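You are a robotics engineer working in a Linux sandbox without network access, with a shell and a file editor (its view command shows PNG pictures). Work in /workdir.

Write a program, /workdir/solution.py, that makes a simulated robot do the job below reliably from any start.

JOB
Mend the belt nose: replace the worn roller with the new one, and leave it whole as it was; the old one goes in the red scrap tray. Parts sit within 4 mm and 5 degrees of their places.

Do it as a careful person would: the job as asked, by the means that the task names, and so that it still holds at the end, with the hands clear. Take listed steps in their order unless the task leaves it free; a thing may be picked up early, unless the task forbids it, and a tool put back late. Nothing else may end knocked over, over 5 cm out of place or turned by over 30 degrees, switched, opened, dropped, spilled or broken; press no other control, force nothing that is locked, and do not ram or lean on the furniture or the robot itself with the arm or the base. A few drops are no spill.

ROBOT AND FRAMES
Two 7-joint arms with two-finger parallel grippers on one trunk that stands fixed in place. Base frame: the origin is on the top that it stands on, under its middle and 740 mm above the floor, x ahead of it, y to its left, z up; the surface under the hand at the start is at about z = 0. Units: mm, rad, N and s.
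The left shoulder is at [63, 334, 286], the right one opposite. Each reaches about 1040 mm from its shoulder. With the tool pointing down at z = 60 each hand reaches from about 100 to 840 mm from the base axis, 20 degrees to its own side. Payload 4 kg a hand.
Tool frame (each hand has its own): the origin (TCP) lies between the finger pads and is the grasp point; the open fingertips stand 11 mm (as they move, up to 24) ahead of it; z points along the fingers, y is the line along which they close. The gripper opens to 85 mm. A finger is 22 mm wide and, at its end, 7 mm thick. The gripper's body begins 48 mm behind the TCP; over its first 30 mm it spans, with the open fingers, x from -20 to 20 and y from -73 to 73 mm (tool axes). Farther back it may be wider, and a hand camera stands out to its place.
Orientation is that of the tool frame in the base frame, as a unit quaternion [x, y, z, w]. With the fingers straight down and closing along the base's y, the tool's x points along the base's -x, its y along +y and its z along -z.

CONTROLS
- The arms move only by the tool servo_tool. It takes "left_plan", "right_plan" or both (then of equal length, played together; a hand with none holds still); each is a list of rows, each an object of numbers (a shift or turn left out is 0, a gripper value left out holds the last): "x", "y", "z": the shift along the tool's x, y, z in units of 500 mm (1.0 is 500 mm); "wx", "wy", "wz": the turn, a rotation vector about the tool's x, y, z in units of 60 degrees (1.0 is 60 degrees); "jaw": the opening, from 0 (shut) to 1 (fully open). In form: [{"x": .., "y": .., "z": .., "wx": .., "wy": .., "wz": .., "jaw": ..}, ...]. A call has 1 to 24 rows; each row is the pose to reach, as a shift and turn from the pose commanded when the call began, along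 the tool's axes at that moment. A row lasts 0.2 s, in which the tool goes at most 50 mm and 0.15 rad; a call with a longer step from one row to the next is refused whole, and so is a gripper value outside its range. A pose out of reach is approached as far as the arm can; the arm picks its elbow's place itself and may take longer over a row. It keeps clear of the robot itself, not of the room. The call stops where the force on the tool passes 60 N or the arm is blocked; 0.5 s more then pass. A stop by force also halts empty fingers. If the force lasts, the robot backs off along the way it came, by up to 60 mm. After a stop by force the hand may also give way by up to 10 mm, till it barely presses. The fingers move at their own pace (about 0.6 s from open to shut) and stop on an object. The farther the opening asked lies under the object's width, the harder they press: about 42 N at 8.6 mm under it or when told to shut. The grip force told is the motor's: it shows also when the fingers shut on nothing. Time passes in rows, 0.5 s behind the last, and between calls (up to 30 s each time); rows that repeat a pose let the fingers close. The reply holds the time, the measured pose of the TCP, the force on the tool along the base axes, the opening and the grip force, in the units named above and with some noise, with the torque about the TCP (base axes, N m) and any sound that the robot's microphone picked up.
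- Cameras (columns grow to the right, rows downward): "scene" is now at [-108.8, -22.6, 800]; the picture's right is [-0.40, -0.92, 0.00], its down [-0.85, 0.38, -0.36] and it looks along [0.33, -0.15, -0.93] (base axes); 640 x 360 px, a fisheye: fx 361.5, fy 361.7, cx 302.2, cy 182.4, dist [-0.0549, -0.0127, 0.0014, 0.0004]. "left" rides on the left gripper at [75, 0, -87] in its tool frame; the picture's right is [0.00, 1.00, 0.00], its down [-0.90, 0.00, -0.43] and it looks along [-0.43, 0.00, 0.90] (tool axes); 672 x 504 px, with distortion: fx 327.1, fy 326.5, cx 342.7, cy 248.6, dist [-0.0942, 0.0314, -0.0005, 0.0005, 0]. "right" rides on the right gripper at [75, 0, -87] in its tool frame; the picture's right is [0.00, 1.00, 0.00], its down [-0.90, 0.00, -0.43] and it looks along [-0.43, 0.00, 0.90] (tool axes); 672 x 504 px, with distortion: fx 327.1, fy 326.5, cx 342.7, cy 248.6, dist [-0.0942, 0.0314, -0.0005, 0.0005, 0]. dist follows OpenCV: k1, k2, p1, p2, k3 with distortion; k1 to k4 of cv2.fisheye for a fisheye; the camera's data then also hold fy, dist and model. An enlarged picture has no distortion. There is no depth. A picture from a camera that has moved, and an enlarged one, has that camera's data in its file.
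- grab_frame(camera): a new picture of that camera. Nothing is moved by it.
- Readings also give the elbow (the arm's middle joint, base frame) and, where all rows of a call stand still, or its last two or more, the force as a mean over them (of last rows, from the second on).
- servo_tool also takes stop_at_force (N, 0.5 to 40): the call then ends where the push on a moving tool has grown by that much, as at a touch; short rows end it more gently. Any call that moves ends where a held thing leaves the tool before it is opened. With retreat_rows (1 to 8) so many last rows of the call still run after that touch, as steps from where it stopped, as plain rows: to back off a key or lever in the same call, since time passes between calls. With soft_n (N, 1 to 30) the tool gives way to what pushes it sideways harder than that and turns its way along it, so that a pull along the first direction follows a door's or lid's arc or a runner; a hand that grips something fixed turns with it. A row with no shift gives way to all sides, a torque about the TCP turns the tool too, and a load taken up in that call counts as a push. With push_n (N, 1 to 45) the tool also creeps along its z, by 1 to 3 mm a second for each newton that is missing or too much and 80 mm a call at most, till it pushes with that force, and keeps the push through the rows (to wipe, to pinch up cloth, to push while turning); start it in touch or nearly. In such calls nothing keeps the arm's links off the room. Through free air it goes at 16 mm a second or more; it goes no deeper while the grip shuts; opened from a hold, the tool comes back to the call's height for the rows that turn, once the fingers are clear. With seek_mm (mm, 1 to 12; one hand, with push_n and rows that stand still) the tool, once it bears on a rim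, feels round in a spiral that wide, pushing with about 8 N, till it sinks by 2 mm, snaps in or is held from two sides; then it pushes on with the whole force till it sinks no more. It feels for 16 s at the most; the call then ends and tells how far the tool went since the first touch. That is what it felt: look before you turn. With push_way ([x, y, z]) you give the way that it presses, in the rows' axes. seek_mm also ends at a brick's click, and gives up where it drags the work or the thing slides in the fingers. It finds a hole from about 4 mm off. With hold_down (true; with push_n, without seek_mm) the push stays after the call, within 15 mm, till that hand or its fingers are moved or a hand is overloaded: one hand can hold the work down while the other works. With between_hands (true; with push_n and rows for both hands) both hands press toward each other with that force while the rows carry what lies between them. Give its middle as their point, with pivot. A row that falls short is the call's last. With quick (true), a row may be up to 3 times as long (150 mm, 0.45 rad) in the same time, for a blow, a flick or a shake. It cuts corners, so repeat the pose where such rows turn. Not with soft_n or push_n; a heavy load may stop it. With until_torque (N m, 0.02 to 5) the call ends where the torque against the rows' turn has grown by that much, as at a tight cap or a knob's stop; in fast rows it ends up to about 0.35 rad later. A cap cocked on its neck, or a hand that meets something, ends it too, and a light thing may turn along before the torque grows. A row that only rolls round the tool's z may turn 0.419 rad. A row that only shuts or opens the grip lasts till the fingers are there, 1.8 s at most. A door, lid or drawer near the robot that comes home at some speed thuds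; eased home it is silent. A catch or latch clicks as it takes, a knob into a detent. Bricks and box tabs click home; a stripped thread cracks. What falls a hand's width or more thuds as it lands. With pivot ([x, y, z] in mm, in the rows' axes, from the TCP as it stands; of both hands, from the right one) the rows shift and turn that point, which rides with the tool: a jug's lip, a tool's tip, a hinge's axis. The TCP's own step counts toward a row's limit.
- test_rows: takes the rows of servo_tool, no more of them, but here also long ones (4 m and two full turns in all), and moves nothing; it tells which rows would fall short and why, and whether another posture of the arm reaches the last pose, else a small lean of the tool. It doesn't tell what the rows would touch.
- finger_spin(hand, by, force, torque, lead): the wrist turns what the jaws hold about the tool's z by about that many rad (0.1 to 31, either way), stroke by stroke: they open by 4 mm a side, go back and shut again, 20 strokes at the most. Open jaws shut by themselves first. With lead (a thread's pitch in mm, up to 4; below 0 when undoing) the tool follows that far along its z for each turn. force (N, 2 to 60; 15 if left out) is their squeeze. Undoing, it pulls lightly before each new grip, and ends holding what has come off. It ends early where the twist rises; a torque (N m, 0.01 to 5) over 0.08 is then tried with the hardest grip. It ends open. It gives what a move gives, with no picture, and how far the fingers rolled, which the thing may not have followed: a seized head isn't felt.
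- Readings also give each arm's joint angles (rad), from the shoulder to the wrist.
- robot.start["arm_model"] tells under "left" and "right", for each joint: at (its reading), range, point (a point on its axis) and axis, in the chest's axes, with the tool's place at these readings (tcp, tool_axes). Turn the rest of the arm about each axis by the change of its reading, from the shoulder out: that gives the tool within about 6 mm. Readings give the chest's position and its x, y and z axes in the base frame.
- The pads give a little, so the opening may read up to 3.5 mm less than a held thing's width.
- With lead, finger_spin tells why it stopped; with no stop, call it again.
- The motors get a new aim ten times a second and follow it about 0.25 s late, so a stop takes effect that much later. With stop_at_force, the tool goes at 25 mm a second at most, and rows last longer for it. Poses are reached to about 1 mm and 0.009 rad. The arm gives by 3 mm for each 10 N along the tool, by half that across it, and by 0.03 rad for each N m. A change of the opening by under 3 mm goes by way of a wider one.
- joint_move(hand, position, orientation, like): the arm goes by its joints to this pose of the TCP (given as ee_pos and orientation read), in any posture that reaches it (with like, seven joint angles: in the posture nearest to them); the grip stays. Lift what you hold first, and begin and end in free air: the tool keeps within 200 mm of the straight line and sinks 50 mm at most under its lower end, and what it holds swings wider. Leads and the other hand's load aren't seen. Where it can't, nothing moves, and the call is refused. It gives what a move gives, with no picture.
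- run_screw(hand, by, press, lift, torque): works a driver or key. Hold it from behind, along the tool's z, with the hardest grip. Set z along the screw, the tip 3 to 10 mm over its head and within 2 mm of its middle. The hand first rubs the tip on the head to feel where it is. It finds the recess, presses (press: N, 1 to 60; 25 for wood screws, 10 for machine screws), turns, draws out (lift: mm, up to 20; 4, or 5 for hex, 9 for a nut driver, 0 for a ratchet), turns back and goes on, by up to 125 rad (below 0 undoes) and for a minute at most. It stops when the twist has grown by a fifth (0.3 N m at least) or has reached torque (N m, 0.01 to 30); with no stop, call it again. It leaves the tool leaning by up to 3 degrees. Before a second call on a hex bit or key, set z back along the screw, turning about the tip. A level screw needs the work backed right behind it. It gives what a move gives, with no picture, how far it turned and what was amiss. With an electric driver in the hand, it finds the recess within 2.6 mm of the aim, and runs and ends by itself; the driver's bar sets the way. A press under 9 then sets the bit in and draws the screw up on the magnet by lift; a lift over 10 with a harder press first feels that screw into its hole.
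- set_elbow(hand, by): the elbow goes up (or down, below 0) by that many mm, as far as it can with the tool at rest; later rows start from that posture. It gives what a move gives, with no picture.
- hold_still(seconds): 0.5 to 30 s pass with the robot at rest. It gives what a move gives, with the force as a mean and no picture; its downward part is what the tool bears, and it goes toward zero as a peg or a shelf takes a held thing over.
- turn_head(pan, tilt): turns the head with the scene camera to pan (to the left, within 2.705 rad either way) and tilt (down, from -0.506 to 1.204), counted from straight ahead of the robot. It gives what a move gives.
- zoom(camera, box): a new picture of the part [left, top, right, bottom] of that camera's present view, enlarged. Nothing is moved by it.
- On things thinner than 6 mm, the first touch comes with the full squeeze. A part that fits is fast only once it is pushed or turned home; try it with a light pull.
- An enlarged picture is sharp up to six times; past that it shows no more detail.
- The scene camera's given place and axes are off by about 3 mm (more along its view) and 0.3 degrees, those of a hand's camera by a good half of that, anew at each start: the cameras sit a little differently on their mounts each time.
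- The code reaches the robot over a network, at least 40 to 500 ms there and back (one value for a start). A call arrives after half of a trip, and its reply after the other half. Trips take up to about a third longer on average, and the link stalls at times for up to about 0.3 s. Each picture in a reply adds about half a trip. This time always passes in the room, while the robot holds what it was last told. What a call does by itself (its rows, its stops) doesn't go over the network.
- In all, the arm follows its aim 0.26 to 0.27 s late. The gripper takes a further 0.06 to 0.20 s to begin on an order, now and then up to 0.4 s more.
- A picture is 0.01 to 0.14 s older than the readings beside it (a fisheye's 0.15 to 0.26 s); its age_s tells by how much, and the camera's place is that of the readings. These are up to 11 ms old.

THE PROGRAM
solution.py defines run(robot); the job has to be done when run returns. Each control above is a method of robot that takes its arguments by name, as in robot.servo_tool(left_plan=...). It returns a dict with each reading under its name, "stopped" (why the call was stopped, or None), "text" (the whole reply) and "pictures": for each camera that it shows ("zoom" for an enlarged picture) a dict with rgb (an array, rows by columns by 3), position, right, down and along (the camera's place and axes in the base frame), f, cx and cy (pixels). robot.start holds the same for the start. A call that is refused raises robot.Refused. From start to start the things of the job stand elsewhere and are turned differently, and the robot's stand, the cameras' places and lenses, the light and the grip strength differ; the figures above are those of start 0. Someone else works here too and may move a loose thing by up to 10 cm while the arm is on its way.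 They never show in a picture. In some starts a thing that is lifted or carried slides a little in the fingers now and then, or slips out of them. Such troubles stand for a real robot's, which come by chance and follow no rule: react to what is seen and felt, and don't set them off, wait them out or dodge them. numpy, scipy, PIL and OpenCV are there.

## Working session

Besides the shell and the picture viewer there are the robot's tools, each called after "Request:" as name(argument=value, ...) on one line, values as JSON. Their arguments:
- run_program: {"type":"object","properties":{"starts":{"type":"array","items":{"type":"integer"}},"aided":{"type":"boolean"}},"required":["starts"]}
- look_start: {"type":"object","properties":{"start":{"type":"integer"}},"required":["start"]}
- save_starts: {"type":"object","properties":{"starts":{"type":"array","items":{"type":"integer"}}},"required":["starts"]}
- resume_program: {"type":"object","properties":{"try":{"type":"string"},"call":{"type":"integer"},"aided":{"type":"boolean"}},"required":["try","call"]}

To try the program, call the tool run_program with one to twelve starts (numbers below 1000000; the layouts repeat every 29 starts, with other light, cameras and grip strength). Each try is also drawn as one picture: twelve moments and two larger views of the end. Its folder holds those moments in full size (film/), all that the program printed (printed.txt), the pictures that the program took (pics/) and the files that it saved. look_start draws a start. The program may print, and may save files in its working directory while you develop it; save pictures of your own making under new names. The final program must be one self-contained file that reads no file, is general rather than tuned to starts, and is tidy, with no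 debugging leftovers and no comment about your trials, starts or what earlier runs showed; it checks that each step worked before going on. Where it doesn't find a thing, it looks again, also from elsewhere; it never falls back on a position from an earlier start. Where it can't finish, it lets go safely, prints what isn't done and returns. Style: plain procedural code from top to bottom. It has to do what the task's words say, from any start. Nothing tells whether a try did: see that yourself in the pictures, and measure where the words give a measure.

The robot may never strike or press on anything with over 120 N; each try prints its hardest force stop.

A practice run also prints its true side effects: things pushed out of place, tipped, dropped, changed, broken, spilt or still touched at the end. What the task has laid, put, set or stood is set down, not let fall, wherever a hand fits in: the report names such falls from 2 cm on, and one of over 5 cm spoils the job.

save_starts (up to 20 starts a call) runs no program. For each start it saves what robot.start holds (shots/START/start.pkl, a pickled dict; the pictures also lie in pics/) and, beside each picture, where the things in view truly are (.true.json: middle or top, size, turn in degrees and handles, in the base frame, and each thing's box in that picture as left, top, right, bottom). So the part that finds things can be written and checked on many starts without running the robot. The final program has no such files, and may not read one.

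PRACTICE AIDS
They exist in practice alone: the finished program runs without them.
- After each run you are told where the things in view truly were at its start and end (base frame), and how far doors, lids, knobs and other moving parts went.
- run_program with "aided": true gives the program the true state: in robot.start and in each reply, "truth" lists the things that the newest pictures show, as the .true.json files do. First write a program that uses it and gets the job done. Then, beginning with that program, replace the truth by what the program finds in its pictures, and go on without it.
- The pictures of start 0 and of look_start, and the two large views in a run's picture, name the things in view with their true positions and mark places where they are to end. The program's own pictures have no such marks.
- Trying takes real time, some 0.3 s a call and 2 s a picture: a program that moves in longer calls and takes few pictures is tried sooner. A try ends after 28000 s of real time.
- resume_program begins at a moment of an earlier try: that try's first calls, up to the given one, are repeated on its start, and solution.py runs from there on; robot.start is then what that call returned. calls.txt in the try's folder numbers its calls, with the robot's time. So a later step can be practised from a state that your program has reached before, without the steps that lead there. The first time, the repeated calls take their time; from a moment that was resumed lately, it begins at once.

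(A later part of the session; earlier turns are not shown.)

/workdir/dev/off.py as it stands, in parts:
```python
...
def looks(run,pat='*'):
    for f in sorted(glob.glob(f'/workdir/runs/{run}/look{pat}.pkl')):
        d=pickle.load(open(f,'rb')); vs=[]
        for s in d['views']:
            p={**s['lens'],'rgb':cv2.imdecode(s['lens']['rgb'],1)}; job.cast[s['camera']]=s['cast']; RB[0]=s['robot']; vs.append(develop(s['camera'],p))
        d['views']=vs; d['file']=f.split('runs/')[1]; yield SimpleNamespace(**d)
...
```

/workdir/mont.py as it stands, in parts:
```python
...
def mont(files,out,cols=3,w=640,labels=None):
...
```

```bash
cd /workdir && cat dev/e_grip.py dev/t_job.py
```

```text
# ---------------------------------------------------------------- choosing grips and spots

LEANS = np.radians(np.arange(-36, 37, 4))


def holds(name):
    """Ways to hold a part, as the tool's pose in the part's frame, and what each is worth avoiding."""
    if name in ROLLERS:
        return zip(*[(shift(x) @ FINGERS_DOWN @ turn(y=lean) @ shift(z=-depth),
                      (lean / 0.6) ** 2 + (depth / 12) ** 2 + (x / 9) ** 2)
                     for lean in LEANS for depth in (3, 7, 11, 15) for x in (0, -20, 20)])
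    heights = TAB[2] + 2.5 + fingertip(2 * TAB[1]) * np.cos(LEANS) + 11 * np.abs(np.sin(LEANS))
    return zip(*[(flip @ shift((26 - height) * np.tan(lean), 0, height) @ FINGERS_DOWN @ turn(y=lean), (lean / 0.6) ** 2)
                 for lean, height in zip(LEANS, heights) for flip in (np.eye(4), HALF_TURN)])


def likenesses(name):
    """Turns that leave a part looking the same, and what each is worth avoiding."""
    if name in CLIPS:
        return [np.eye(4), HALF_TURN], [0, 3]
    return zip(*[(flip @ turn(x=roll), (roll / 0.5) ** 2)
                 for roll in np.radians(np.arange(-24, 25, 4)) for flip in (np.eye(4), HALF_TURN)])


def open_width(name):
    return ROLLER_OPENING if name in ROLLERS else CLIP_OPENING


def reaches(name, pose, grips):
    """For each grip and likeness: the part's pose, the cost of holding it there, the wrist's roll."""
    turns, extra = (np.array(column) for column in likenesses(name))
    tools = (pose @ turns @ np.array(grips)[:, None]).reshape(-1, 4, 4)
    shut = hand_balls(2 * (RADIUS if name in ROLLERS else TAB[1]))
    balls = np.vstack([hand_balls(open_width(name)), shut[shut[:, 2] > 10]])
    return (pose @ turns, strain(tools, balls, (name,)).reshape(len(grips), -1) + extra,
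            posture(tools)[3][2].reshape(len(grips), -1))


def plan_grip(name, goal):
    """The part's pose and the grip on it that suit both its place and its goal."""
    grips, extra = holds(name)
    (poses, here, roll_here), (_, there, roll_there) = (reaches(name, pose, grips) for pose in (job.places[name], goal))
    cost = (np.array(extra)[:, None, None] + (here + (roll_here / 6) ** 2)[:, :, None] + there[:, None, :]
            + ((roll_here[:, :, None] - roll_there[:, None, :]) / 2.5) ** 2)
    grip, likeness, _ = np.unravel_index(np.argmin(cost), cost.shape)
    dbg('grip', name, 'hold', grips[grip][:3, 3], np.degrees(np.arcsin(grips[grip][0, 2])).round(), 'like', likeness, _, here[grip, likeness].round(2), there[grip, _].round(2), cost.min().round(2))
    return poses[likeness], grips[grip]


def plan_release(name, goal, grip):
    """The goal, turned the way that suits the grip."""
    poses, cost, roll = reaches(name, goal, [grip])
    return poses[np.argmin(cost + ((roll - posture(tool()[None])[3][2]) / 2.5) ** 2)]


def parking(name, grip):
    """A bare spot on the table near the part where the hand can stand it up."""
    here = job.places[name]
    grid = np.stack(np.meshgrid(*(here[k, 3] + np.arange(-400, 401, 5) for k in (0, 1)), [0]), axis=-1)[:, :, 0]
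    bare = sample(job.survey, "bare", project(job.survey, grid)) > 0.5
    clear = cv2.distanceTransform(np.uint8(bare), cv2.DIST_L2, 3) * 5
    spots = grid[::4, ::4][clear[::4, ::4] > 40]
    room = np.min([distance_to(solid, spots + 10 * UP) for solid in solids((name,))], axis=0)
    away = np.linalg.norm(spots - here[:3, 3], axis=1) / 100 + (np.maximum(0, 60 - room) / 10) ** 2
    options = [(placed(*spots[k], yaw_of(here) + spin), away[k] + abs(spin))
               for k in np.argsort(away)[:150] for spin in np.radians(np.arange(-60, 61, 20))]
    cost = strain([pose @ grip for pose, _ in options], hand_balls(CLIP_OPENING), (name,)) + [c for _, c in options]
    dbg('park', options[np.argmin(cost)][0][:3, 3], cost.min().round(2))
    return options[np.argmin(cost)][0]


def true_of(name, near=None):
    ts = [t for t in DBG.truth if t['name'] == name]
    return min(ts, key=lambda t: 0 if near is None else np.linalg.norm(np.array(t['centre']) - near))

def true_pose(name, old=None):
    if name in ROLLERS:
        t = true_of(name); return placed(*t['centre'], np.radians(t['yaw']))
    t = true_of('keeper clip', old[:3, 3] + 17 * UP)
    return placed(*t['centre'][:2], t['centre'][2] - 17, yaw_of(old) + wrap(np.radians(t['yaw'] + 90) - yaw_of(old), np.pi))

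def shots(tag, name, pose):
    pts = apply(pose, np.vstack((ROLLER_SHAPE if name in ROLLERS else CLIP_SHAPE)[1]))
    vs = [close_up('scene', pts), look(job.hand) if name in ROLLERS else close_up(job.hand, pts)]
    keep(tag + ' ' + name, vs, guess=pose, name=name)

def take(name, goal):
    for i in range(3):
        pose, grip = plan_grip(name, goal)
        if name == NEW:
            travel(pose @ grip @ shift(z=-120), open_width(name)); shots('far', name, pose)
        travel(pose @ grip @ shift(z=-45), open_width(name))
        shots('pre', name, pose)
        look('scene')
        now = true_pose(name, pose); job.places[name] = now
        if gap(now, pose)[0] < 3: break
        dbg('MOVED', name, now[:3, 3] - pose[:3, 3])
    if feel_to(pose @ grip, 10, 8): raise GiveUp('touched')
    settle(pose @ grip)
    set_jaw(0)
    del job.places[name]
    move(shift(z=45 if name == WORN else 17) @ tool(), 6)
    shots('lift', name, tool() @ np.linalg.inv(grip))
    return grip

def bring(name, goal, grip, above):
    goal = plan_release(name, goal, grip)
    if travel(shift(z=above) @ goal @ grip, load=carried(np.linalg.inv(grip), part_balls(name))):
        hold = note(job.robot.hold_still(seconds=1.5)); keep('lost ' + name, [look('scene'), look(job.hand)]); raise GiveUp('lost')
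    settle(shift(z=above) @ goal @ grip)
    shots('hover', name, tool() @ np.linalg.inv(grip))
    return goal

def release(name, goal):
    set_jaw(open_width(name))
    move(tool() @ shift(z=-45))
    job.places[name] = goal
    shots('left', name, goal)

def run(robot):
    try: work(robot)
    except GiveUp as e: print('GIVEUP', e)

def work(robot):
    job.__dict__.clear()
    job.robot, job.reading, job.sounds = robot, robot.start, []
    job.cast, job.mounts = {}, {c: np.eye(4) for c in robot.start['pictures']}
    read_build()
    job.views = {c: develop(c, p) for c, p in robot.start['pictures'].items()}
    job.seats = {h: np.linalg.inv(tool(h)) @ job.views[h].pose for h in job.shoulders}
    note(robot.turn_head(pan=0.0, tilt=1.2))
    job.survey = v = look('scene')
    P = lambda t, z=None, d=0: placed(*t['centre'][:2], t['centre'][2] if z is None else z, np.radians(t['yaw'] + d))
    job.nose, job.tray, job.leaflet = P(true_of(WORN), 0), P(true_of('scrap tray'), 0, 90), P(true_of('leaflet'), 0)
    job.places = {n: true_pose(n) for n in ROLLERS}
    choose_arm()
    if np.dot(job.nose[:2, 0], job.nose[:2, 3] - job.shoulder[:2]) < 0:
        job.nose = job.nose @ HALF_TURN
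    job.posts = {n: job.nose @ placed(x, 0, CLIP_Z, np.pi / 2) for n, x in zip(CLIPS, (POST_X, -POST_X))}
    job.places.update(job.posts)
    keep('survey', [v, close_up('scene', apply(job.nose, block(150, 30, 50, 90))), close_up('scene', apply(job.places[NEW], block(134, 18, -18, 18)))], nose=job.nose)
    paint_over(v, 'bare', .5, apply(job.nose, block(158, 46, 0, 20))); paint_over(v, 'bare', .5, apply(job.places[NEW], drum(-TIP, TIP, 20)))
    job.cradle = job.places[NEW] @ shift(z=-30) if job.places[NEW][2, 3] > 25 else scan(v, like_cradle, job.places[NEW][:2, 3], 220)[0]
    pose, grip = plan_grip(WORN, job.places[WORN])
    travel(shift(z=60) @ pose @ grip @ shift(z=-90), ROLLER_OPENING)
    keep('over', [look(job.hand)] + [close_up(job.hand, apply(p, np.vstack(CLIP_SHAPE[1]))) for p in job.posts.values()] + [look('scene')], nose=job.nose)
    for name in CLIPS:
        grip = take(name, job.posts[name])
        job.places[name] = tool() @ np.linalg.inv(grip); spot = parking(name, grip); del job.places[name]
        spot = bring(name, spot, grip, 10)
        feel_to(shift(z=-8) @ spot @ grip, 3, 3)
        release(name, spot)
    grip = take(WORN, job.tray @ shift(z=TRAY_FLOOR + RADIUS))
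    keep('tray', [look('scene')])
    bed = bring(WORN, P(true_of('scrap tray'), TRAY_FLOOR + RADIUS, 90), grip, 40)
    feel_to(shift(z=-6) @ bed @ grip, 4)
    release(WORN, bed)
    seat = job.nose @ shift(z=AXLE_Z)
    grip = take(NEW, seat)
    seat = bring(NEW, seat, grip, 42)
    feel_to(shift(z=-3) @ seat @ grip, 10, 3)
    dbg('seated at', (np.linalg.inv(seat) @ tool() @ np.linalg.inv(grip))[:3, 3])
    release(NEW, seat)
    for name in reversed(CLIPS):
        grip = take(name, job.posts[name])
        post = bring(name, job.posts[name], grip, 13)
        feel_to(shift(z=-6) @ post @ grip, 14, 2)
        dbg('clip at', (np.linalg.inv(post) @ tool() @ np.linalg.inv(grip))[:3, 3])
        release(name, post)
    move(shift(z=100) @ tool())
    keep('end', [look('scene')])
```

```bash
cd /workdir && cat dev/off.py dev/tfit.py dev/tsurvey.py dev/pic.py lg.sh mont.py; ls runs; ls runs/011_start61 | head -80; ls shots
```

```text
import sys,glob,time; sys.path.insert(0,'/workdir'); sys.path.insert(0,'/workdir/dev')
from pic import load, Image, json; from mont import mont
exec(open('/workdir/dev/a_head.py').read()+open('/workdir/dev/b_plan.py').read()+open('/workdir/dev/d_see.py').read())
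np.set_printoptions(precision=1,suppress=True,linewidth=190)
job.cast={}; job.mounts={c:np.eye(4) for c in('scene','left','right')}
RB=[np.array([[0,0,-5000,1.]])]
def robot_balls(): return RB[0]
CAM=shift(75,0,-87); CAM[:3,:3]=np.array([[0,1,0],[-.902,0,-.431],[-.431,0,.902]]).T
def hview(f,w):
    v=develop(f.split('_')[-1].split('.')[0],load(f)); T=v.pose@np.linalg.inv(CAM); b=hand_balls(w); v.robot=np.column_stack([apply(T,b[:,:3]),b[:,3]]); v.tool=T; return v
def draw(v,shape,poses,sc=2,crop=None):
    im=cv2.resize(v.lens['rgb'],None,fx=sc,fy=sc,interpolation=cv2.INTER_CUBIC)
    for pose,col in zip(poses,((0,255,0),(0,128,255),(255,0,255))):
        _,s,o=outline(v,shape,np.linalg.inv(eye(v))@pose)
        for a,b in zip(s,o): cv2.circle(im,tuple(np.int32((a+.5)*sc*16-8)),16,col,-1,cv2.LINE_AA,4)
    im=Image.fromarray(im)
    if crop:
        c=(project(v,poses[0][:3,3]+[0,0,10])*sc).astype(int); im=im.crop((c[0]-crop*sc,c[1]-crop*sc,c[0]+crop*sc,c[1]+crop*sc))
    return im
import pickle
def looks(run,pat='*'):
    for f in sorted(glob.glob(f'/workdir/runs/{run}/look{pat}.pkl')):
        d=pickle.load(open(f,'rb')); vs=[]
        for s in d['views']:
            p={**s['lens'],'rgb':cv2.imdecode(s['lens']['rgb'],1)}; job.cast[s['camera']]=s['cast']; RB[0]=s['robot']; vs.append(develop(s['camera'],p))
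        d['views']=vs; d['file']=f.split('runs/')[1]; yield SimpleNamespace(**d)
def tpose(L,name,near):
    ts=[t for t in L.truth if t['name']==('keeper clip' if 'clip' in name else name)]
    t=min(ts,key=lambda t:np.linalg.norm(near[:3,3]-t['centre'])); c=t['centre']
    if 'clip' in name: return placed(*c[:2],c[2]-17,yaw_of(near)+wrap(np.radians(t['yaw']+90)-yaw_of(near),np.pi))
    return placed(*c,yaw_of(near)+wrap(np.radians(t['yaw'])-yaw_of(near),np.pi))
def err(T,m):
    e=np.linalg.inv(T)@m; return np.append(e[:3,3],np.degrees(Rotation.from_matrix(e[:3,:3]).as_rotvec()))
exec(open('/workdir/dev/off.py').read())
run=sys.argv[1]; show=sys.argv[2] if len(sys.argv)>2 else 'zzz'
Ls=list(looks(run)); T=Ls[0].nose; job.hand='right' if T[1,3]<0 else 'left'
T=placed(187.4,np.sign(T[1,3])*307.6,0,yaw_of(T)) if abs(T[0,3]-187)<2 else T
g,_=scan(Ls[0].views[0],like_nose); job.nose=g if g[:2,0]@T[:2,0]>0 else g@HALF_TURN
job.sightings=[]; corners=CLIP_SHAPE.corners[::9]; ims=[]; lab=[]
def sight(v,name,sp):
    m,sup=measure([v],CLIP_SHAPE,job.nose@POSTS[name],(sp,sp,2,0,0,2)); print('  sight',v.camera,name,err(T@POSTS[name],m),(sup*100).round())
    if min(sup[:2])>.5: job.sightings.append((v,name,project(v,apply(m,corners))))
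    if show in 'sight': ims.append(draw(v,CLIP_SHAPE,[m],1,200)); lab.append(name)
def cal():
    calibrate(); print('CAL nose',err(T,job.nose),'scene',err(np.eye(4),job.mounts['scene']),'hand',err(np.eye(4),job.mounts[job.hand]))
for n in CLIPS: sight(Ls[0].views[1],n,3)
cal()
for v,n in zip([v for v in Ls[1].views if 'dist' not in v.lens],CLIPS): sight(v,n,5)
cal()
done=set()
for L in Ls[2:]:
    if not hasattr(L,'name'): continue
    kind=L.tag.split()[0]; t0=time.time()
    if kind=='pre' and L.name in CLIPS and L.name not in done:
        done.add(L.name); sight(L.views[-1],L.name,3); cal()
    Tp=tpose(L,L.name,L.guess); held=kind in('lift','hover'); shape=CLIP_SHAPE if L.name in CLIPS else ROLLER_SHAPE
    sp=((3,.5,3,.3,4,.3) if held else (3,3,1,0,0,3)) if L.name in CLIPS else ((4,.5,3,0,2,.3) if held else (4,3,4,0,.5,1.5))
    g=L.guess@moved(np.array(sp)*[1,-1,.5,0,.5,1])
    out=f'{L.tag:18s}'
    for vs in (L.views,L.views[:1],L.views[1:]):
        m,sup=measure(vs,shape,g,sp); e=err(Tp,m); e[3]=0; out+=f' {np.delete(e,3)} {(sup[:3]*100).round().astype(int)} |'
        if vs is L.views and show in L.tag:
            for v in vs: ims.append(draw(v,shape,[m],1 if 'dist' not in v.lens and L.name in CLIPS and v.camera!='scene' else 2,None if L.name in ROLLERS else 230 if v.camera!='scene' else 90)); lab.append(L.tag)
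    print(out.replace('  ',' '),round(time.time()-t0,1))
if ims: mont(ims,'/tmp/m1.png',4 if 'clip' in show or show=='sight' else 3,450 if 'clip' in show or show=='sight' else 640,lab)
exec(open('/workdir/dev/off.py').read())
ims=[];bs=[]
for f in sys.argv[1:]:
    p=load(f); v=develop('scene',p); tr=json.load(open(f.split('/pics')[0]+'/truth.json'))
    im=cv2.resize(p['rgb'],None,fx=2,fy=2,interpolation=cv2.INTER_CUBIC); out=f[5:16]; t0=time.time(); P={}
    for name,fn,per,half,z in (('worn roller',like_nose,np.pi,(158,46),6),('scrap tray',like_tray,np.pi,TRAY,30),('new roller',like_new_roller,np.pi,(118,18),24),('leaflet',like_leaflet,2*np.pi,LEAFLET[:2],0),('cradle',like_cradle,np.pi,CRADLE,6)):
        if name=='cradle':
            paint_over(v,'bare',.5,apply(P['worn roller'],block(158,46,0,20))); paint_over(v,'bare',.5,apply(P['scrap tray'],TRAY_SHAPE[1][0])); paint_over(v,'bare',.5,apply(P['new roller']@shift(z=24),drum(-TIP,TIP,20)))
            pose,s=scan(v,fn,P['new roller'][:2,3],250)
        else: pose,s=scan(v,fn,period=per)
        P[name]=pose
        c=project(v,apply(pose,[(a*half[0],b*half[1],z) for a,b in((1,1),(1,-1),(-1,-1),(-1,1))]))
        cv2.polylines(im,[np.int32(c*2)],True,(0,255,0),1)
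        t=[t for t in tr if t['name']==name]
        out+=f' |{name[:4]} {s:.2f} '+(f"{pose[:2,3]-t[0]['centre'][:2]} {wrap(np.degrees(yaw_of(pose))-t[0]['yaw'],90):.0f}" if t else f'{pose[:2,3]} {np.degrees(yaw_of(pose)):.0f}')
    print(out,round(time.time()-t0,1)); ims.append(Image.fromarray(im)); bs.append(Image.fromarray(np.uint8(v.layers['bare']*255)).convert('RGB'))
mont(ims,'/tmp/m1.png',3,640); mont(bs,'/tmp/m2.png',4,400)
import json,sys,numpy as np,cv2
from PIL import Image
def load(f):
    f=f[:-4] if f.endswith('.png') else f
    d=json.load(open(f+'.json')); d={k:(np.array(v,float) if k in('position','right','down','along') else v) for k,v in d.items()}
    d['rgb']=np.array(Image.open(f+'.png').convert('RGB')); return d
def ray(pic,uv):
    uv=np.array(uv,float).reshape(-1,1,2)
    K=np.array([[pic['f'],0,pic['cx']],[0,pic.get('fy',pic['f']),pic['cy']],[0,0,1.]]); d=np.array(pic.get('dist',[0]*5),float)
    n=(cv2.fisheye.undistortPoints(uv,K,d) if pic.get('model')=='fisheye' else cv2.undistortPoints(uv,K,d))[:,0]
    return n[:,:1]*pic['right']+n[:,1:]*pic['down']+pic['along']
def onz(pic,uv,z):
    r=ray(pic,uv); return pic['position']+r*((z-pic['position'][2])/r[:,2])[:,None]
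def tri(obs):
    A=np.zeros((3,3));b=np.zeros(3)
    for pic,uv in obs:
        r=ray(pic,uv)[0]; r/=np.linalg.norm(r); M=np.eye(3)-np.outer(r,r); A+=M; b+=M@pic['position']
    return np.linalg.solve(A,b)
def nose(P,c=(187.3,-307.6)):
    P=np.atleast_2d(P)-[c[0],c[1],0]; s=.5**.5
    return np.column_stack([s*(P[:,0]-P[:,1]),s*(P[:,0]+P[:,1]),P[:,2]])
#!/bin/bash
sed -e 's/stopped in row \([0-9]*\) (.* hand): the force on the tool changed[^[]*/TOUCH\1 /' -e "s/'stop_at_force'/sf/" -e 's/  */ /g' -e 's/\[ /[/g' runs/$1*/log.txt | sed -n "${2:-1},${3:-9999}p" | cut -c1-${4:-200}
import sys
from PIL import Image, ImageDraw
def mont(files,out,cols=3,w=640,labels=None):
    ims=[Image.open(f).convert('RGB') if isinstance(f,str) else f for f in files]
    ims=[i.resize((w,int(i.height*w/i.width)),Image.LANCZOS) for i in ims]
    h=max(i.height for i in ims)
    rows=(len(ims)+cols-1)//cols
    M=Image.new('RGB',(w*cols,h*rows))
    for k,i in enumerate(ims):
        d=ImageDraw.Draw(i); d.text((3,3),labels[k] if labels else (files[k] if isinstance(files[k],str) else str(k)),fill=(0,255,0))
        M.paste(i,((k%cols)*w,(k//cols)*h))
    M.save(out)
if __name__=='__main__':
    mont(sys.argv[4:],sys.argv[1],int(sys.argv[2]),int(sys.argv[3]))
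001_start0
003_start4
004_start4
005_start4
006_start12
007_start4
008_start0
008_start1
008_start11
008_start2
008_start3
008_start5
009_start29
009_start30
009_start31
009_start32
009_start33
009_start34
009_start35
009_start36
009_start37
009_start38
009_start39
009_start40
010_start61
011_start61
calls.txt
film
film.png
log.txt
look01_survey.pkl
look02_over.pkl
look03_pre_far_clip.pkl
look04_lift_far_clip.pkl
look05_hover_far_clip.pkl
look06_left_far_clip.pkl
look07_pre_near_clip.pkl
look08_lift_near_clip.pkl
look09_hover_near_clip.pkl
look10_left_near_clip.pkl
look11_pre_worn_roller.pkl
look12_lift_worn_roller.pkl
look13_tray.pkl
look14_hover_worn_roller.pkl
look15_left_worn_roller.pkl
look16_far_new_roller.pkl
look17_pre_new_roller.pkl
look18_lift_new_roller.pkl
look19_hover_new_roller.pkl
look20_left_new_roller.pkl
pics
printed.txt
solution.py
0
1
10
11
12
13
14
2
3
4
5
6
7
8
9
```

View /workdir/start0/pics/000_scene.png

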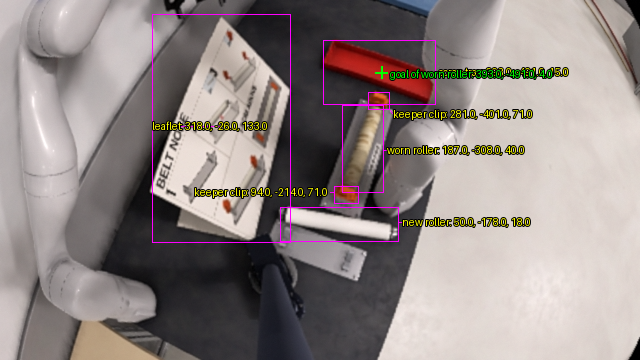

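```bash
cd /workdir && ls runs/009_start29/pics runs/009_start29; python3 mont.py /tmp/m1.png 3 640 $(for s in 29 30 31 32 33 34 35 36 37 38 39 40; do ls runs/009_start$s/pics/*scene.png | sed -n 2p; done); cat shots/0/*scene.true.json | head -60
```

```text
runs/009_start29:
calls.txt
film
film.png
pics
printed.txt
solution.py
truth.json

runs/009_start29/pics:
000_left.json
000_left.png
000_right.json
000_right.png
000_scene.json
000_scene.png
002_scene.json
002_scene.pngcat: 'shots/0/*scene.true.json': No such file or directory
```

View /tmp/m1.png

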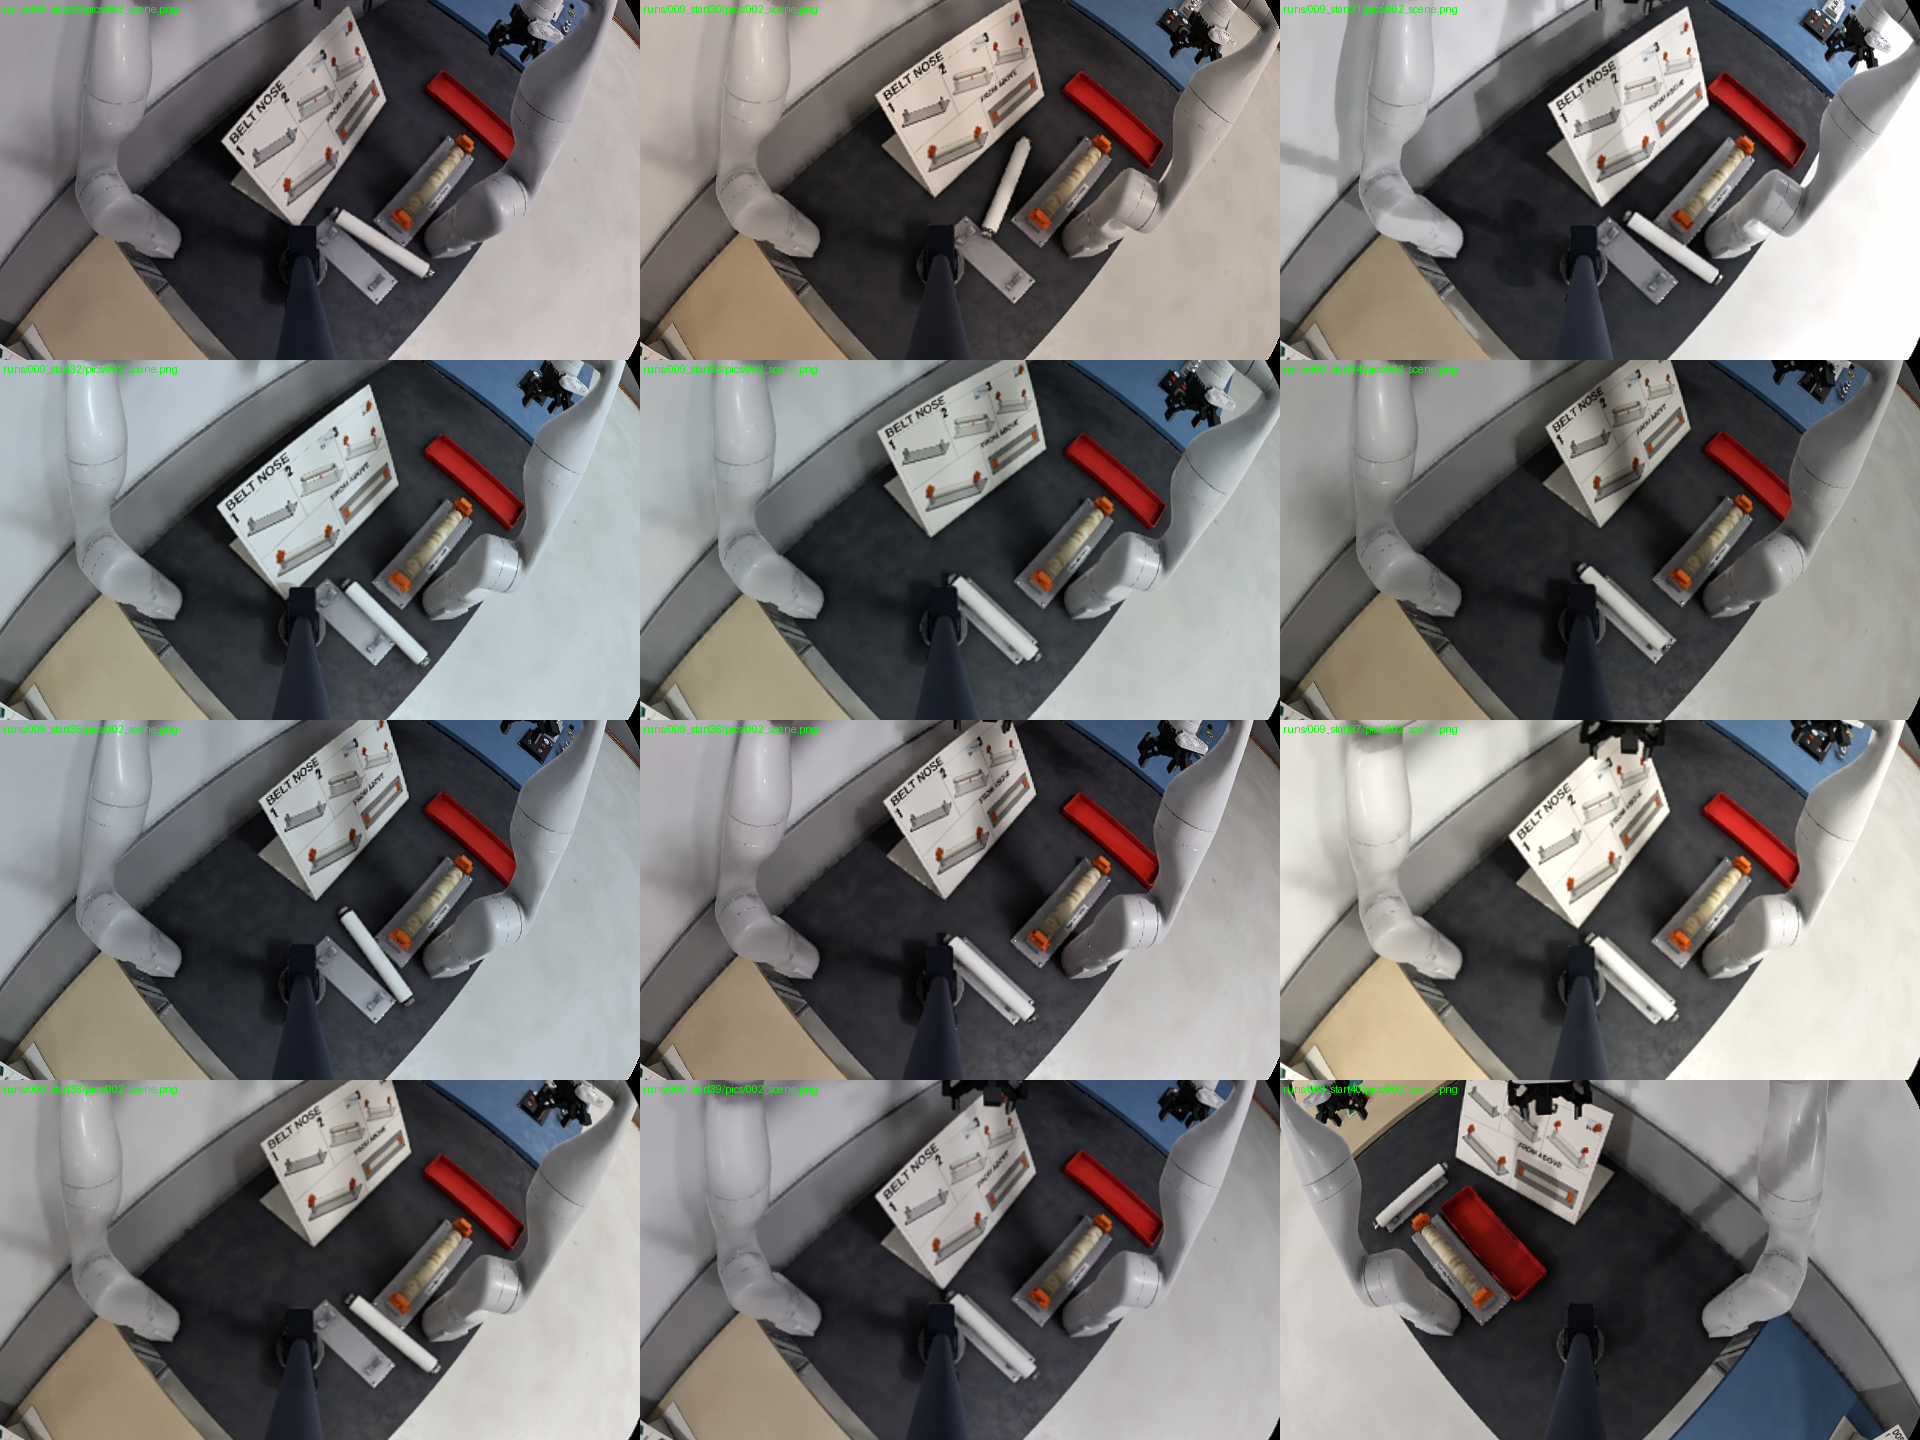

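```bash
cd /workdir && cat runs/009_start29/truth.json | head -c 2500; echo; ./lg.sh 011 1 200 220
```

```text
[{"name": "new roller", "centre": [50.0, -178.0, 18.0], "size": [268.0, 36.0, 36.0], "yaw": -124.0, "tilt": 0, "foot_top_z": [0.0, 36.0]}, {"name": "keeper clip", "centre": [94.0, -214.0, 71.0], "size": [21.0, 49.0, 34.0], "yaw": -45.0, "tilt": 0, "foot_top_z": [54.0, 88.0]}, {"name": "keeper clip", "centre": [281.0, -401.0, 71.0], "size": [21.0, 49.0, 34.0], "yaw": -45.0, "tilt": 0, "foot_top_z": [54.0, 88.0]}, {"name": "worn roller", "centre": [187.0, -308.0, 40.0], "size": [268.0, 36.0, 36.0], "yaw": -45.0, "tilt": 0, "foot_top_z": [22.0, 58.0]}, {"name": "red scrap tray", "top": [392.0, -491.0, 4.0], "size": [90.0, 320.0], "yaw": -45.0}, {"name": "scrap tray", "centre": [392.0, -491.0, 15.0], "size": [100.0, 330.0, 30.0], "yaw": -45.0, "tilt": 0, "foot_top_z": [0.0, 30.0]}, {"name": "leaflet", "centre": [318.0, -26.0, 133.0], "size": [420.0, 193.0, 265.0], "yaw": -34.0, "tilt": 0, "foot_top_z": [0.0, 265.0]}]
 # keep 1 survey [new [9. -188. 18.] 43.0 102] [keep [94. -214. 71.] -45.0 0] [keep [281. -401. 71.] -45.0 0] [worn [187. -308. 40.] -45.0 0] [scra [393. -491. 15.] -45.0 0] [leaf [286. -38. 133.] -44.0 0]
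 # grip worn roller hold [0.8 0. 2.9] -16.0 like 2 2 0.49 0.49 1.28
 # route 0.11 24
t=10.4 [228.1 -305.1 184.2] e=1.5/0.006 F [-0.6 -0.4 0. ] w 53.9 0.0 
t=11.4 [228.3 -305.2 184.3] e=1.7/0.003 F [-0.3 0.5 -0.5] w 53.9 0.1 
 # keep 2 over 
 # grip far clip hold [1.1 0. 41.4] -4.0 like 0 0 0.0 0.0 0.04
 # route 0.0 18
t=17.0 [282.5 -398.3 138.7] e=1.9/0.005 F [-0.4 -0.2 -0.3] w 36.1 0.0 
 # keep 3 pre far clip 
t=20.4 [280.2 -400. 96.7] e=1.9/0.003 F [-0.2 0.3 0. ] w 36.1 0.1 {sf: 10} 
t=21.7 [281.3 -401.4 94.9] e=0.8/0.005 F [0. -0.2 0.9] w 36.5 0.0 
t=22.9 [281.4 -401.4 94.9] e=0.8/0.005 F [-0.6 -0.2 0.1] w 36.5 0.1 
t=24.1 [281.5 -399.8 96. ] e=1.2/0.008 F [-0.2 -0.2 0.5] w 36.5 0.0 
t=25.3 [281.7 -400. 96. ] e=0.0/0.000 F [1.3 -1.7 1.1] w 14.0 28.5 {'jaw': 0} [keep in hand [0.4 0.2 25. ] tilt 0]
t=26.9 [281. -399.4 113.5] e=1.0/0.003 F [-0.1 0.5 -0.6] w 14.0 28.1 ['heard: pop'] [keep in hand [-0.2 0.4 25.6] tilt 0]
 # keep 4 lift far clip [keep in hand [-0.2 0.4 25.6] tilt 0]
 # park [380.4 -340. 0. ] 1.37
 # route 0.2 15
t=31.6 [381.1 -341.1 50.9] e=1.9/0.005 F [-0.2 0. -0.5] w 14.0 28.3 [keep in hand [0.2 -0.1 24.9] tilt 0]
t=32.8 [382.2 -338.8 52. ] e=1.3/0.006 F [-0.5 0.3 -1.2] w 14.0 29.0 [keep in hand [0.1 -0.1 25.1] tilt 0]
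t=34.1 [381.2 -339.1 51.6] e=0.3/0.008 F [0.7 0. 0.2] w 14.0 28.7 [keep in hand [0.4 -0.2 24.6] tilt 1]
t=35.4 [381.5 -338.2 51.5] e=1.1/0.005 F [0.1 -0.5 -0.5] w 14.0 28.9 [keep in hand [0. -0.5 25.6] tilt 0]
 # keep 5 hover far clip [keep in hand [0. -0.5 25.6] tilt 0]
t=37.6 [380.3 -339.4 42.5] e=9.2/0.004 F [0.1 0.6 0.1] w 14.0 28.7 {sf: 3} TOUCH6 [keep in hand [0.4 -0.5 25.5] tilt 0]
t=39.9 [380.6 -338.4 41.9] e=0.0/0.000 F [-1.2 -0.1 -0.6] w 35.8 0.0 {'jaw': 36.0} [keep [379. -339. 17.] -45.0 0]
t=41.5 [383.5 -336.3 87.9] e=1.4/0.000 F [0.1 0.5 0. ] w 35.8 0.1 
 # keep 6 left far clip 
 # grip near clip hold [7.6 0. 43. ] -24.0 like 0 0 0.01 0.01 0.51
 # route 0.4 17
t=46.6 [110.4 -197.8 137.1] e=2.4/0.005 F [-0.6 0.2 -0.2] w 35.8 0.1 
 # keep 7 pre near clip 
t=50.1 [98.5 -208.7 96.8] e=0.6/0.012 F [0.2 0.6 0.5] w 35.8 0.0 {sf: 10} 
t=51.3 [99.6 -208.9 96.9] e=0.8/0.003 F [1. 0.3 0.4] w 35.8 0.1 
t=52.5 [98.6 -209.8 97.9] e=1.1/0.003 F [0.3 0.3 -0.5] w 35.8 0.1 
t=53.7 [98.5 -208.6 96.7] e=0.7/0.003 F [-0.7 0.4 1. ] w 35.8 0.1 
t=54.9 [98.7 -208.7 96.7] e=0.0/0.000 F [0.8 -0.2 0.6] w 14.0 28.5 {'jaw': 0} ['heard: pop'] [keep in hand [4. 0.4 26.4] tilt 0]
t=56.5 [98.5 -208. 113.2] e=0.9/0.003 F [-0.5 -0.2 0.2] w 14.0 28.3 [keep in hand [3.9 -0.3 27. ] tilt 0]
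 # keep 8 lift near clip [keep in hand [3.9 -0.3 27. ] tilt 0]
 # park [-86.9 86.7 0. ] 3.57
 # route 10.94 44
t=66.0 [40.6 -13.3 313.4] e=2.2/0.009 F [0.8 0. 0.3] w 14.0 29.1 [keep in hand [4. 0.1 26.9] tilt 2]
t=71.1 [-84.5 89.8 52.8] e=3.7/0.012 F [0.2 0.3 0.1] w 14.0 29.3 [keep in hand [3.8 -0.4 26.5] tilt 0]
t=72.3 [-81.5 92.8 53.2] e=0.8/0.010 F [0.2 0.4 -1.1] w 14.0 28.7 [keep in hand [4.8 0.1 26.6] tilt 0]
t=73.5 [-80.4 92.4 53.9] e=1.4/0.005 F [0.5 0.6 -0.2] w 14.0 28.4 [keep in hand [4. 0.6 26.6] tilt 0]
t=74.7 [-81.2 92.4 53.8] e=0.9/0.005 F [0.1 0.8 0. ] w 14.0 29.0 [keep in hand [3.8 0.4 26.5] tilt 0]
 # keep 9 hover near clip [keep in hand [3.8 0.4 26.5] tilt 0]
t=76.9 [-81.5 92.3 43.1] e=8.1/0.005 F [0.3 -0.7 1. ] w 14.0 28.9 {sf: 3} TOUCH6 [keep in hand [3.7 -0.1 26.9] tilt 0]
t=79.0 [-81.4 92.4 43.1] e=0.0/0.000 F [-0.5 0.2 0.1] w 36.0 0.1 {'jaw': 36.0} [keep [-87. 87. 17.] -45.0 0]
t=80.6 [-66.9 102.6 82.6] e=3.3/0.000 F [-0.3 0.1 0.5] w 36.0 0.1 
 # keep 10 left near clip 
 # grip worn roller hold [3.1 0. 14.7] -12.0 like 2 13 0.55 0.27 2.54
 # route 11.19 37
t=91.3 [208.6 -200.7 264.8] e=5.3/0.005 F [-0.9 -0.2 1.1] w 54.0 0.1 
t=95.0 [209.3 -296.8 99.4] e=7.2/0.007 F [0.2 1.1 0.3] w 54.0 0.0 
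 # keep 11 pre worn roller 
t=98.7 [193.7 -309.1 54.1] e=2.6/0.005 F [0.1 0.9 -0.2] w 54.0 0.1 {sf: 10} 
t=100.0 [192.7 -306.2 52.6] e=1.3/0.003 F [0. -0.2 -0.1] w 54.0 0.1 
t=101.2 [192.6 -307.2 53.5] e=0.6/0.003 F [0.1 -0.5 0. ] w 54.0 0.0 
t=102.9 [192.9 -307.1 53.3] e=0.0/0.000 F [0.7 -1. 0.5] w 35.6 28.9 {'jaw': 0} [worn in hand [-0.6 -0. 14.6] tilt 0]
t=105.5 [194.4 -307.2 97.5] e=1.7/0.002 F [-0.1 0.7 -3.6] w 35.6 28.0 [worn in hand [-0.9 0.2 14.9] tilt 0]
 # keep 12 lift worn roller [worn in hand [-0.9 0.2 14.9] tilt 0]
 # keep 13 tray [worn in hand [-0.9 0.2 14.9] tilt 0]
 # route 0.29 24
t=112.0 [389.6 -493.9 76.8] e=1.4/0.003 F [0.2 0.6 -2.8] w 35.6 29.1 [worn in hand [-0.8 0.4 14.3] tilt 20]
t=113.0 [389.7 -494. 77.2] e=1.5/0.003 F [-0.2 0.7 -3.7] w 35.6 28.9 [worn in hand [-0.7 0.5 14.7] tilt 20]
t=114.3 [391.1 -492.7 76.2] e=0.8/0.006 F [0.5 0.7 -2.5] w 35.6 28.7 [worn in hand [-0.2 0.6 14.6] tilt 20]
t=115.5 [391.2 -492.7 76.1] e=0.9/0.003 F [0. 0.2 -4.2] w 35.6 28.4 [worn in hand [-0.2 0.6 14.5] tilt 20]
t=116.7 [390. -493.6 76.8] e=0.9/0.005 F [-0.2 0. -4.7] w 35.6 29.4 [worn in hand [-0.1 0.4 15.2] tilt 20]
 # keep 14 hover worn roller [worn in hand [-0.8 -0.3 15.3] tilt 20]
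t=120.3 [390.1 -493. 36.5] e=5.9/0.004 F [1.2 -0.3 -0.6] w 35.6 28.6 {sf: 4} TOUCH13 [worn in hand [-1.1 0. 15.1] tilt 20] [scra in hand [1.1 -0.7 21.7] tilt 0]
t=122.4 [390.2 -493.1 36.6] e=0.0/0.000 F [-0.4 -0.5 0.8] w 54.2 0.1 {'jaw': 54.0} [worn [397. -495. 22.] -135.0 1]
t=124.0 [383.8 -499. 79.8] e=1.1/0.000 F [0.4 -0.1 0.2] w 54.2 0.0 
 # keep 15 left worn roller 
 # grip new roller hold [7.9 0. 12.7] -32.0 like 14 12 3.68 0.0 6.12
 # route 0.2 31
t=131.7 [141.8 -156.3 122.3] e=2.8/0.007 F [0.3 -0.7 -0.9] w 54.2 0.0 
t=134.1 [66.3 -147.4 133. ] e=2.5/0.005 F [-0.6 -0.4 0. ] w 54.2 0.1 
 # keep 16 far new roller 
 # route 0.0 5
t=136.7 [32.9 -168.1 69.9] e=2.3/0.008 F [0.5 -0.2 0.1] w 54.2 0.0 
 # keep 17 pre new roller 
t=140.2 [18.6 -181.8 31.3] e=3.5/0.010 F [2.3 2.5 8.2] w 54.8 2.4 {sf: 10} 
t=141.5 [17. -180.6 30.7] e=3.1/0.009 F [3.2 6.6 10.9] w 56.0 4.0 
t=142.7 [16.1 -180.2 30.9] e=3.1/0.011 F [5.1 9.7 10.2] w 56.2 5.1 [new in hand [-2.3 1.8 16.4] tilt 102]
t=143.9 [17. -180.9 30.6] e=2.8/0.010 F [8.1 12.9 10.2] w 56.2 5.9 [new in hand [-2.5 0.8 16.3] tilt 102]
t=145.6 [11.3 -192.3 33.1] e=0.0/0.000 F [-2.1 -0.4 13.7] w 35.9 28.7 {'jaw': 0} [new in hand [-3.1 0.1 20. ] tilt 103]
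t=147.3 [12.7 -189.9 45.5] e=5.4/0.006 F [-0.3 0. -3.8] w 35.9 28.6 [new in hand [-2.3 0.1 19.9] tilt 103]
 # keep 18 lift new roller [new in hand [-2.3 0.1 19.9] tilt 103]
 # route 0.93 26
t=154.7 [192.4 -312.6 125.6] e=1.0/0.003 F [0.2 -0.2 -4.5] w 35.9 28.2 [new in hand [-2.5 0.6 20. ] tilt 106]
t=156.1 [191.6 -312.5 94.1] e=1.6/0.007 F [-0.1 0.8 -2.4] w 35.9 28.5 [new in hand [-2.7 0.8 19.6] tilt 106]
t=157.3 [193.5 -313.3 94.7] e=0.9/0.008 F [0.6 0.3 -3.2] w 35.7 28.4 [new in hand [-2.5 0.8 20. ] tilt 106]
t=158.6 [192.2 -313.6 94.7] e=0.4/0.008 F [-0.4 0.4 -3.8] w 35.7 28.6 [new in hand [-3.5 -0.3 19.5] tilt 107]
t=159.8 [192.1 -313.5 94.7] e=0.5/0.005 F [0.6 -0.1 -3.7] w 35.7 28.5 [new in hand [-3.3 -0.3 19.4] tilt 106]
 # keep 19 hover new roller [new in hand [-3.3 -0.3 19.4] tilt 106]
t=162.8 [192.7 -315.4 74.2] e=24.5/0.010 F [1.5 0.1 -1.6] w 35.7 28.3 {sf: 10} TOUCH9 [new in hand [-2.6 -0.5 19.7] tilt 105]
 # seated at [0.6 -0.5 21.7]
t=165.1 [192.5 -314.4 74. ] e=0.0/0.000 F [-0.3 0.1 0.1] w 54.1 0.1 {'jaw': 54.0} [new [184. -305. 59.] -45.0 105]
t=166.8 [209.5 -331.2 110.6] e=1.5/0.000 F [-0.3 0.7 -0.1] w 54.1 0.1 
 # keep 20 left new roller 
 # grip near clip hold [7.6 0. 43. ] -24.0 like 0 0 0.0 0.01 0.55
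 # route 241.71 38
```

```bash
cd /workdir && for s in 0 1 2 5 11; do echo == $s; cat runs/008_start$s/log.txt runs/008_start$s/printed.txt 2>/dev/null | grep -B1 -E "clip at|seated at" | sed -e 's/stopped in row \([0-9]*\) (.* hand): the force on the tool changed[^[]*/TOUCH\1 /' -e 's/  */ /g' | cut -c1-190; done; grep -h "stopped in" runs/011*/log.txt | head -1; tail -5 runs/011_start61/calls.txt
```

```text
== 0
t=132.2 [192.3, -308.0, 51.8] e=3.9/0.005 F [0.0, -0.5, -3.8] T [-0.09, -0.05, 0.0] w 35.5 42.1 q [0.4, 0.6, 0.5, 2.5, -0.5, 0.6, -0.3] {'stop_at_force': 10} TOUCH17 
 # seated at [ 0. 0.7 40.8]
--
t=168.4 [99.5, -208.8, 97.2] e=6.2/0.006 F [0.1, -1.0, -0.2] T [0.03, 0.0, 0.0] w 14.1 41.9 q [1.1, 0.4, 0.1, 2.5, -0.2, 0.7, -0.1] {'stop_at_force': 14} ['heard: snap'] TOUCH9 
 # clip at [0.5 0. 0.2]
--
t=203.2 [281.9, -399.7, 96.1] e=6.5/0.002 F [1.4, 4.1, 1.1] T [0.0, -0.1, -0.04] w 13.8 42.1 q [0.1, 0.3, 0.3, 2.4, 0.0, 0.5, 1.0] {'stop_at_force': 14} ['heard: snap'] TOUCH10 
 # clip at [0.5 0.2 0.4]
== 1
t=102.7 [191.8, -308.9, 47.9] e=3.0/0.003 F [0.9, 1.2, -3.5] T [-0.01, 0.05, -0.04] w 35.5 40.8 q [0.1, 0.6, 0.2, 2.5, -0.3, 0.6, -0.5] {'stop_at_force': 10} TOUCH16 
 # seated at [ 0.7 0.5 39.8]
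--
t=132.2 [99.3, -209.3, 96.2] e=5.2/0.006 F [0.1, 0.0, -0.1] T [-0.02, -0.01, -0.02] w 14.1 40.8 q [0.7, 0.4, -0.3, 2.5, 0.0, 0.7, -0.3] {'stop_at_force': 14} ['heard: snap'] TOUCH10 
 # clip at [ 0.2 -0.3 -0.8]
--
t=160.4 [282.7, -398.9, 94.9] e=5.5/0.005 F [0.4, 4.8, 12.5] T [-0.03, 0.01, -0.03] w 13.8 41.4 q [-0.3, 0.3, -0.1, 2.4, 0.2, 0.5, 0.8] {'stop_at_force': 14} ['heard: snap'] 
 # clip at [ 1.7 0.1 -0.8]
== 2
t=123.5 [192.3, -307.0, 52.1] e=4.2/0.002 F [0.5, 0.6, -3.9] T [0.0, -0.01, 0.08] w 35.6 38.9 q [0.2, 0.6, 0.0, 2.4, -0.0, 0.6, -0.9] {'stop_at_force': 10} TOUCH16 
 # seated at [-0.1 0.5 41.2]
--
t=151.7 [98.5, -209.8, 96.4] e=5.4/0.005 F [-1.0, 0.4, 1.5] T [0.0, -0.02, -0.02] w 14.3 38.8 q [0.6, 0.4, -0.5, 2.5, 0.1, 0.7, -0.4] {'stop_at_force': 14} ['heard: snap'] TOUCH10 
 # clip at [ 0.4 -0.3 -0.6]
--
t=181.8 [282.5, -398.9, 96.0] e=6.0/0.004 F [0.4, -0.6, 0.3] T [0.02, 0.0, -0.02] w 14.0 38.4 q [-0.1, 0.3, 0.0, 2.4, 0.3, 0.5, 0.7] {'stop_at_force': 14} ['heard: snap'] TOUCH11 
 # clip at [ 0.6 0.3 -0.1]
== 5
t=121.9 [191.5, -308.2, 51.0] e=3.1/0.004 F [0.9, 0.1, 2.4] T [0.03, 0.06, -0.24] w 35.6 26.2 q [0.1, 0.5, 0.1, 2.5, -0.2, 0.5, -0.7] {'stop_at_force': 10} 
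 # seated at [-0.4 -0.1 40. ]
--
t=154.9 [98.9, -209.4, 97.2] e=6.2/0.002 F [0.3, -1.2, 0.7] T [-0.04, 0.03, 0.0] w 14.1 26.0 q [0.7, 0.4, -0.4, 2.5, 0.0, 0.7, -0.4] {'stop_at_force': 14} ['heard: snap'] TOUCH10 
 # clip at [-0.2 -0.3 0.2]
--
t=185.9 [282.4, -399.1, 95.2] e=5.7/0.008 F [0.2, 0.7, 0.7] T [0.0, 0.0, -0.05] w 13.8 25.8 q [-0.3, 0.3, -0.2, 2.4, 0.3, 0.5, 0.7] {'stop_at_force': 14} ['heard: snap'] TOUCH11 
 # clip at [ 1.5 0.1 -0.5]
== 11
t=106.5 [189.0, 307.5, 42.1] e=2.5/0.005 F [-0.6, 0.5, 1.6] T [-0.16, 0.08, 0.18] w 35.5 43.0 q [-0.1, 0.6, -0.3, 2.5, 0.3, 0.5, 1.8] {'stop_at_force': 10} 
 # seated at [ 0.3 -0.8 39.4]
--
t=133.6 [98.8, 209.6, 96.9] e=5.9/0.006 F [0.7, -0.5, 3.1] T [0.05, -0.01, -0.02] w 14.1 44.0 q [1.0, 0.4, -0.0, 2.5, -0.1, 0.7, -0.1] {'stop_at_force': 14} ['heard: snap'] TOUCH10 
 # clip at [ 0.7 -0.3 -0.1]
--
t=164.3 [281.5, 400.3, 96.1] e=6.4/0.006 F [-1.6, -0.3, 0.5] T [-0.03, 0.04, -0.01] w 14.5 43.8 q [-0.1, 0.3, 0.2, 2.4, 0.1, 0.5, 0.9] {'stop_at_force': 14} ['heard: snap'] TOUCH10 
 # clip at [0.2 0.2 0.4]
t=37.6 [ 380.3 -339.4   42.5] e=9.2/0.004 F [0.1 0.6 0.1] w 14.0 28.7 {'stop_at_force': 3}  stopped in row 6 (right hand): the force on the tool changed by as much as was asked; the commanded pose now lies on the row's line, as far along as the tool got [keep in hand [ 0.4 -0.5 25.5] tilt 0]
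109 163.9 s hold_still
110 165.1 s servo_tool
111 166.8 s servo_tool
112 166.8 s zoom
113 167.0 s grab_frame
```

```bash
cd /workdir && cat > /tmp/t1.py <<'E'
exec(open('/workdir/dev/off.py').read())
ims=[];lab=[]
for L in looks('011_start61'):
    if 'roller' in L.tag and L.tag.split()[0] in ('pre','hover'):
        for v in L.views:
            ims.append(Image.fromarray(v.lens['rgb'])); lab.append(L.tag)
            if 'worn' in L.tag: ims.append(Image.fromarray(np.uint8(v.layers['tan']*255)).convert('RGB')); lab.append('tan')
mont(ims,'/tmp/m1.png',4,450,lab)
E
python3 /tmp/t1.py
```

```text
(no output)
```

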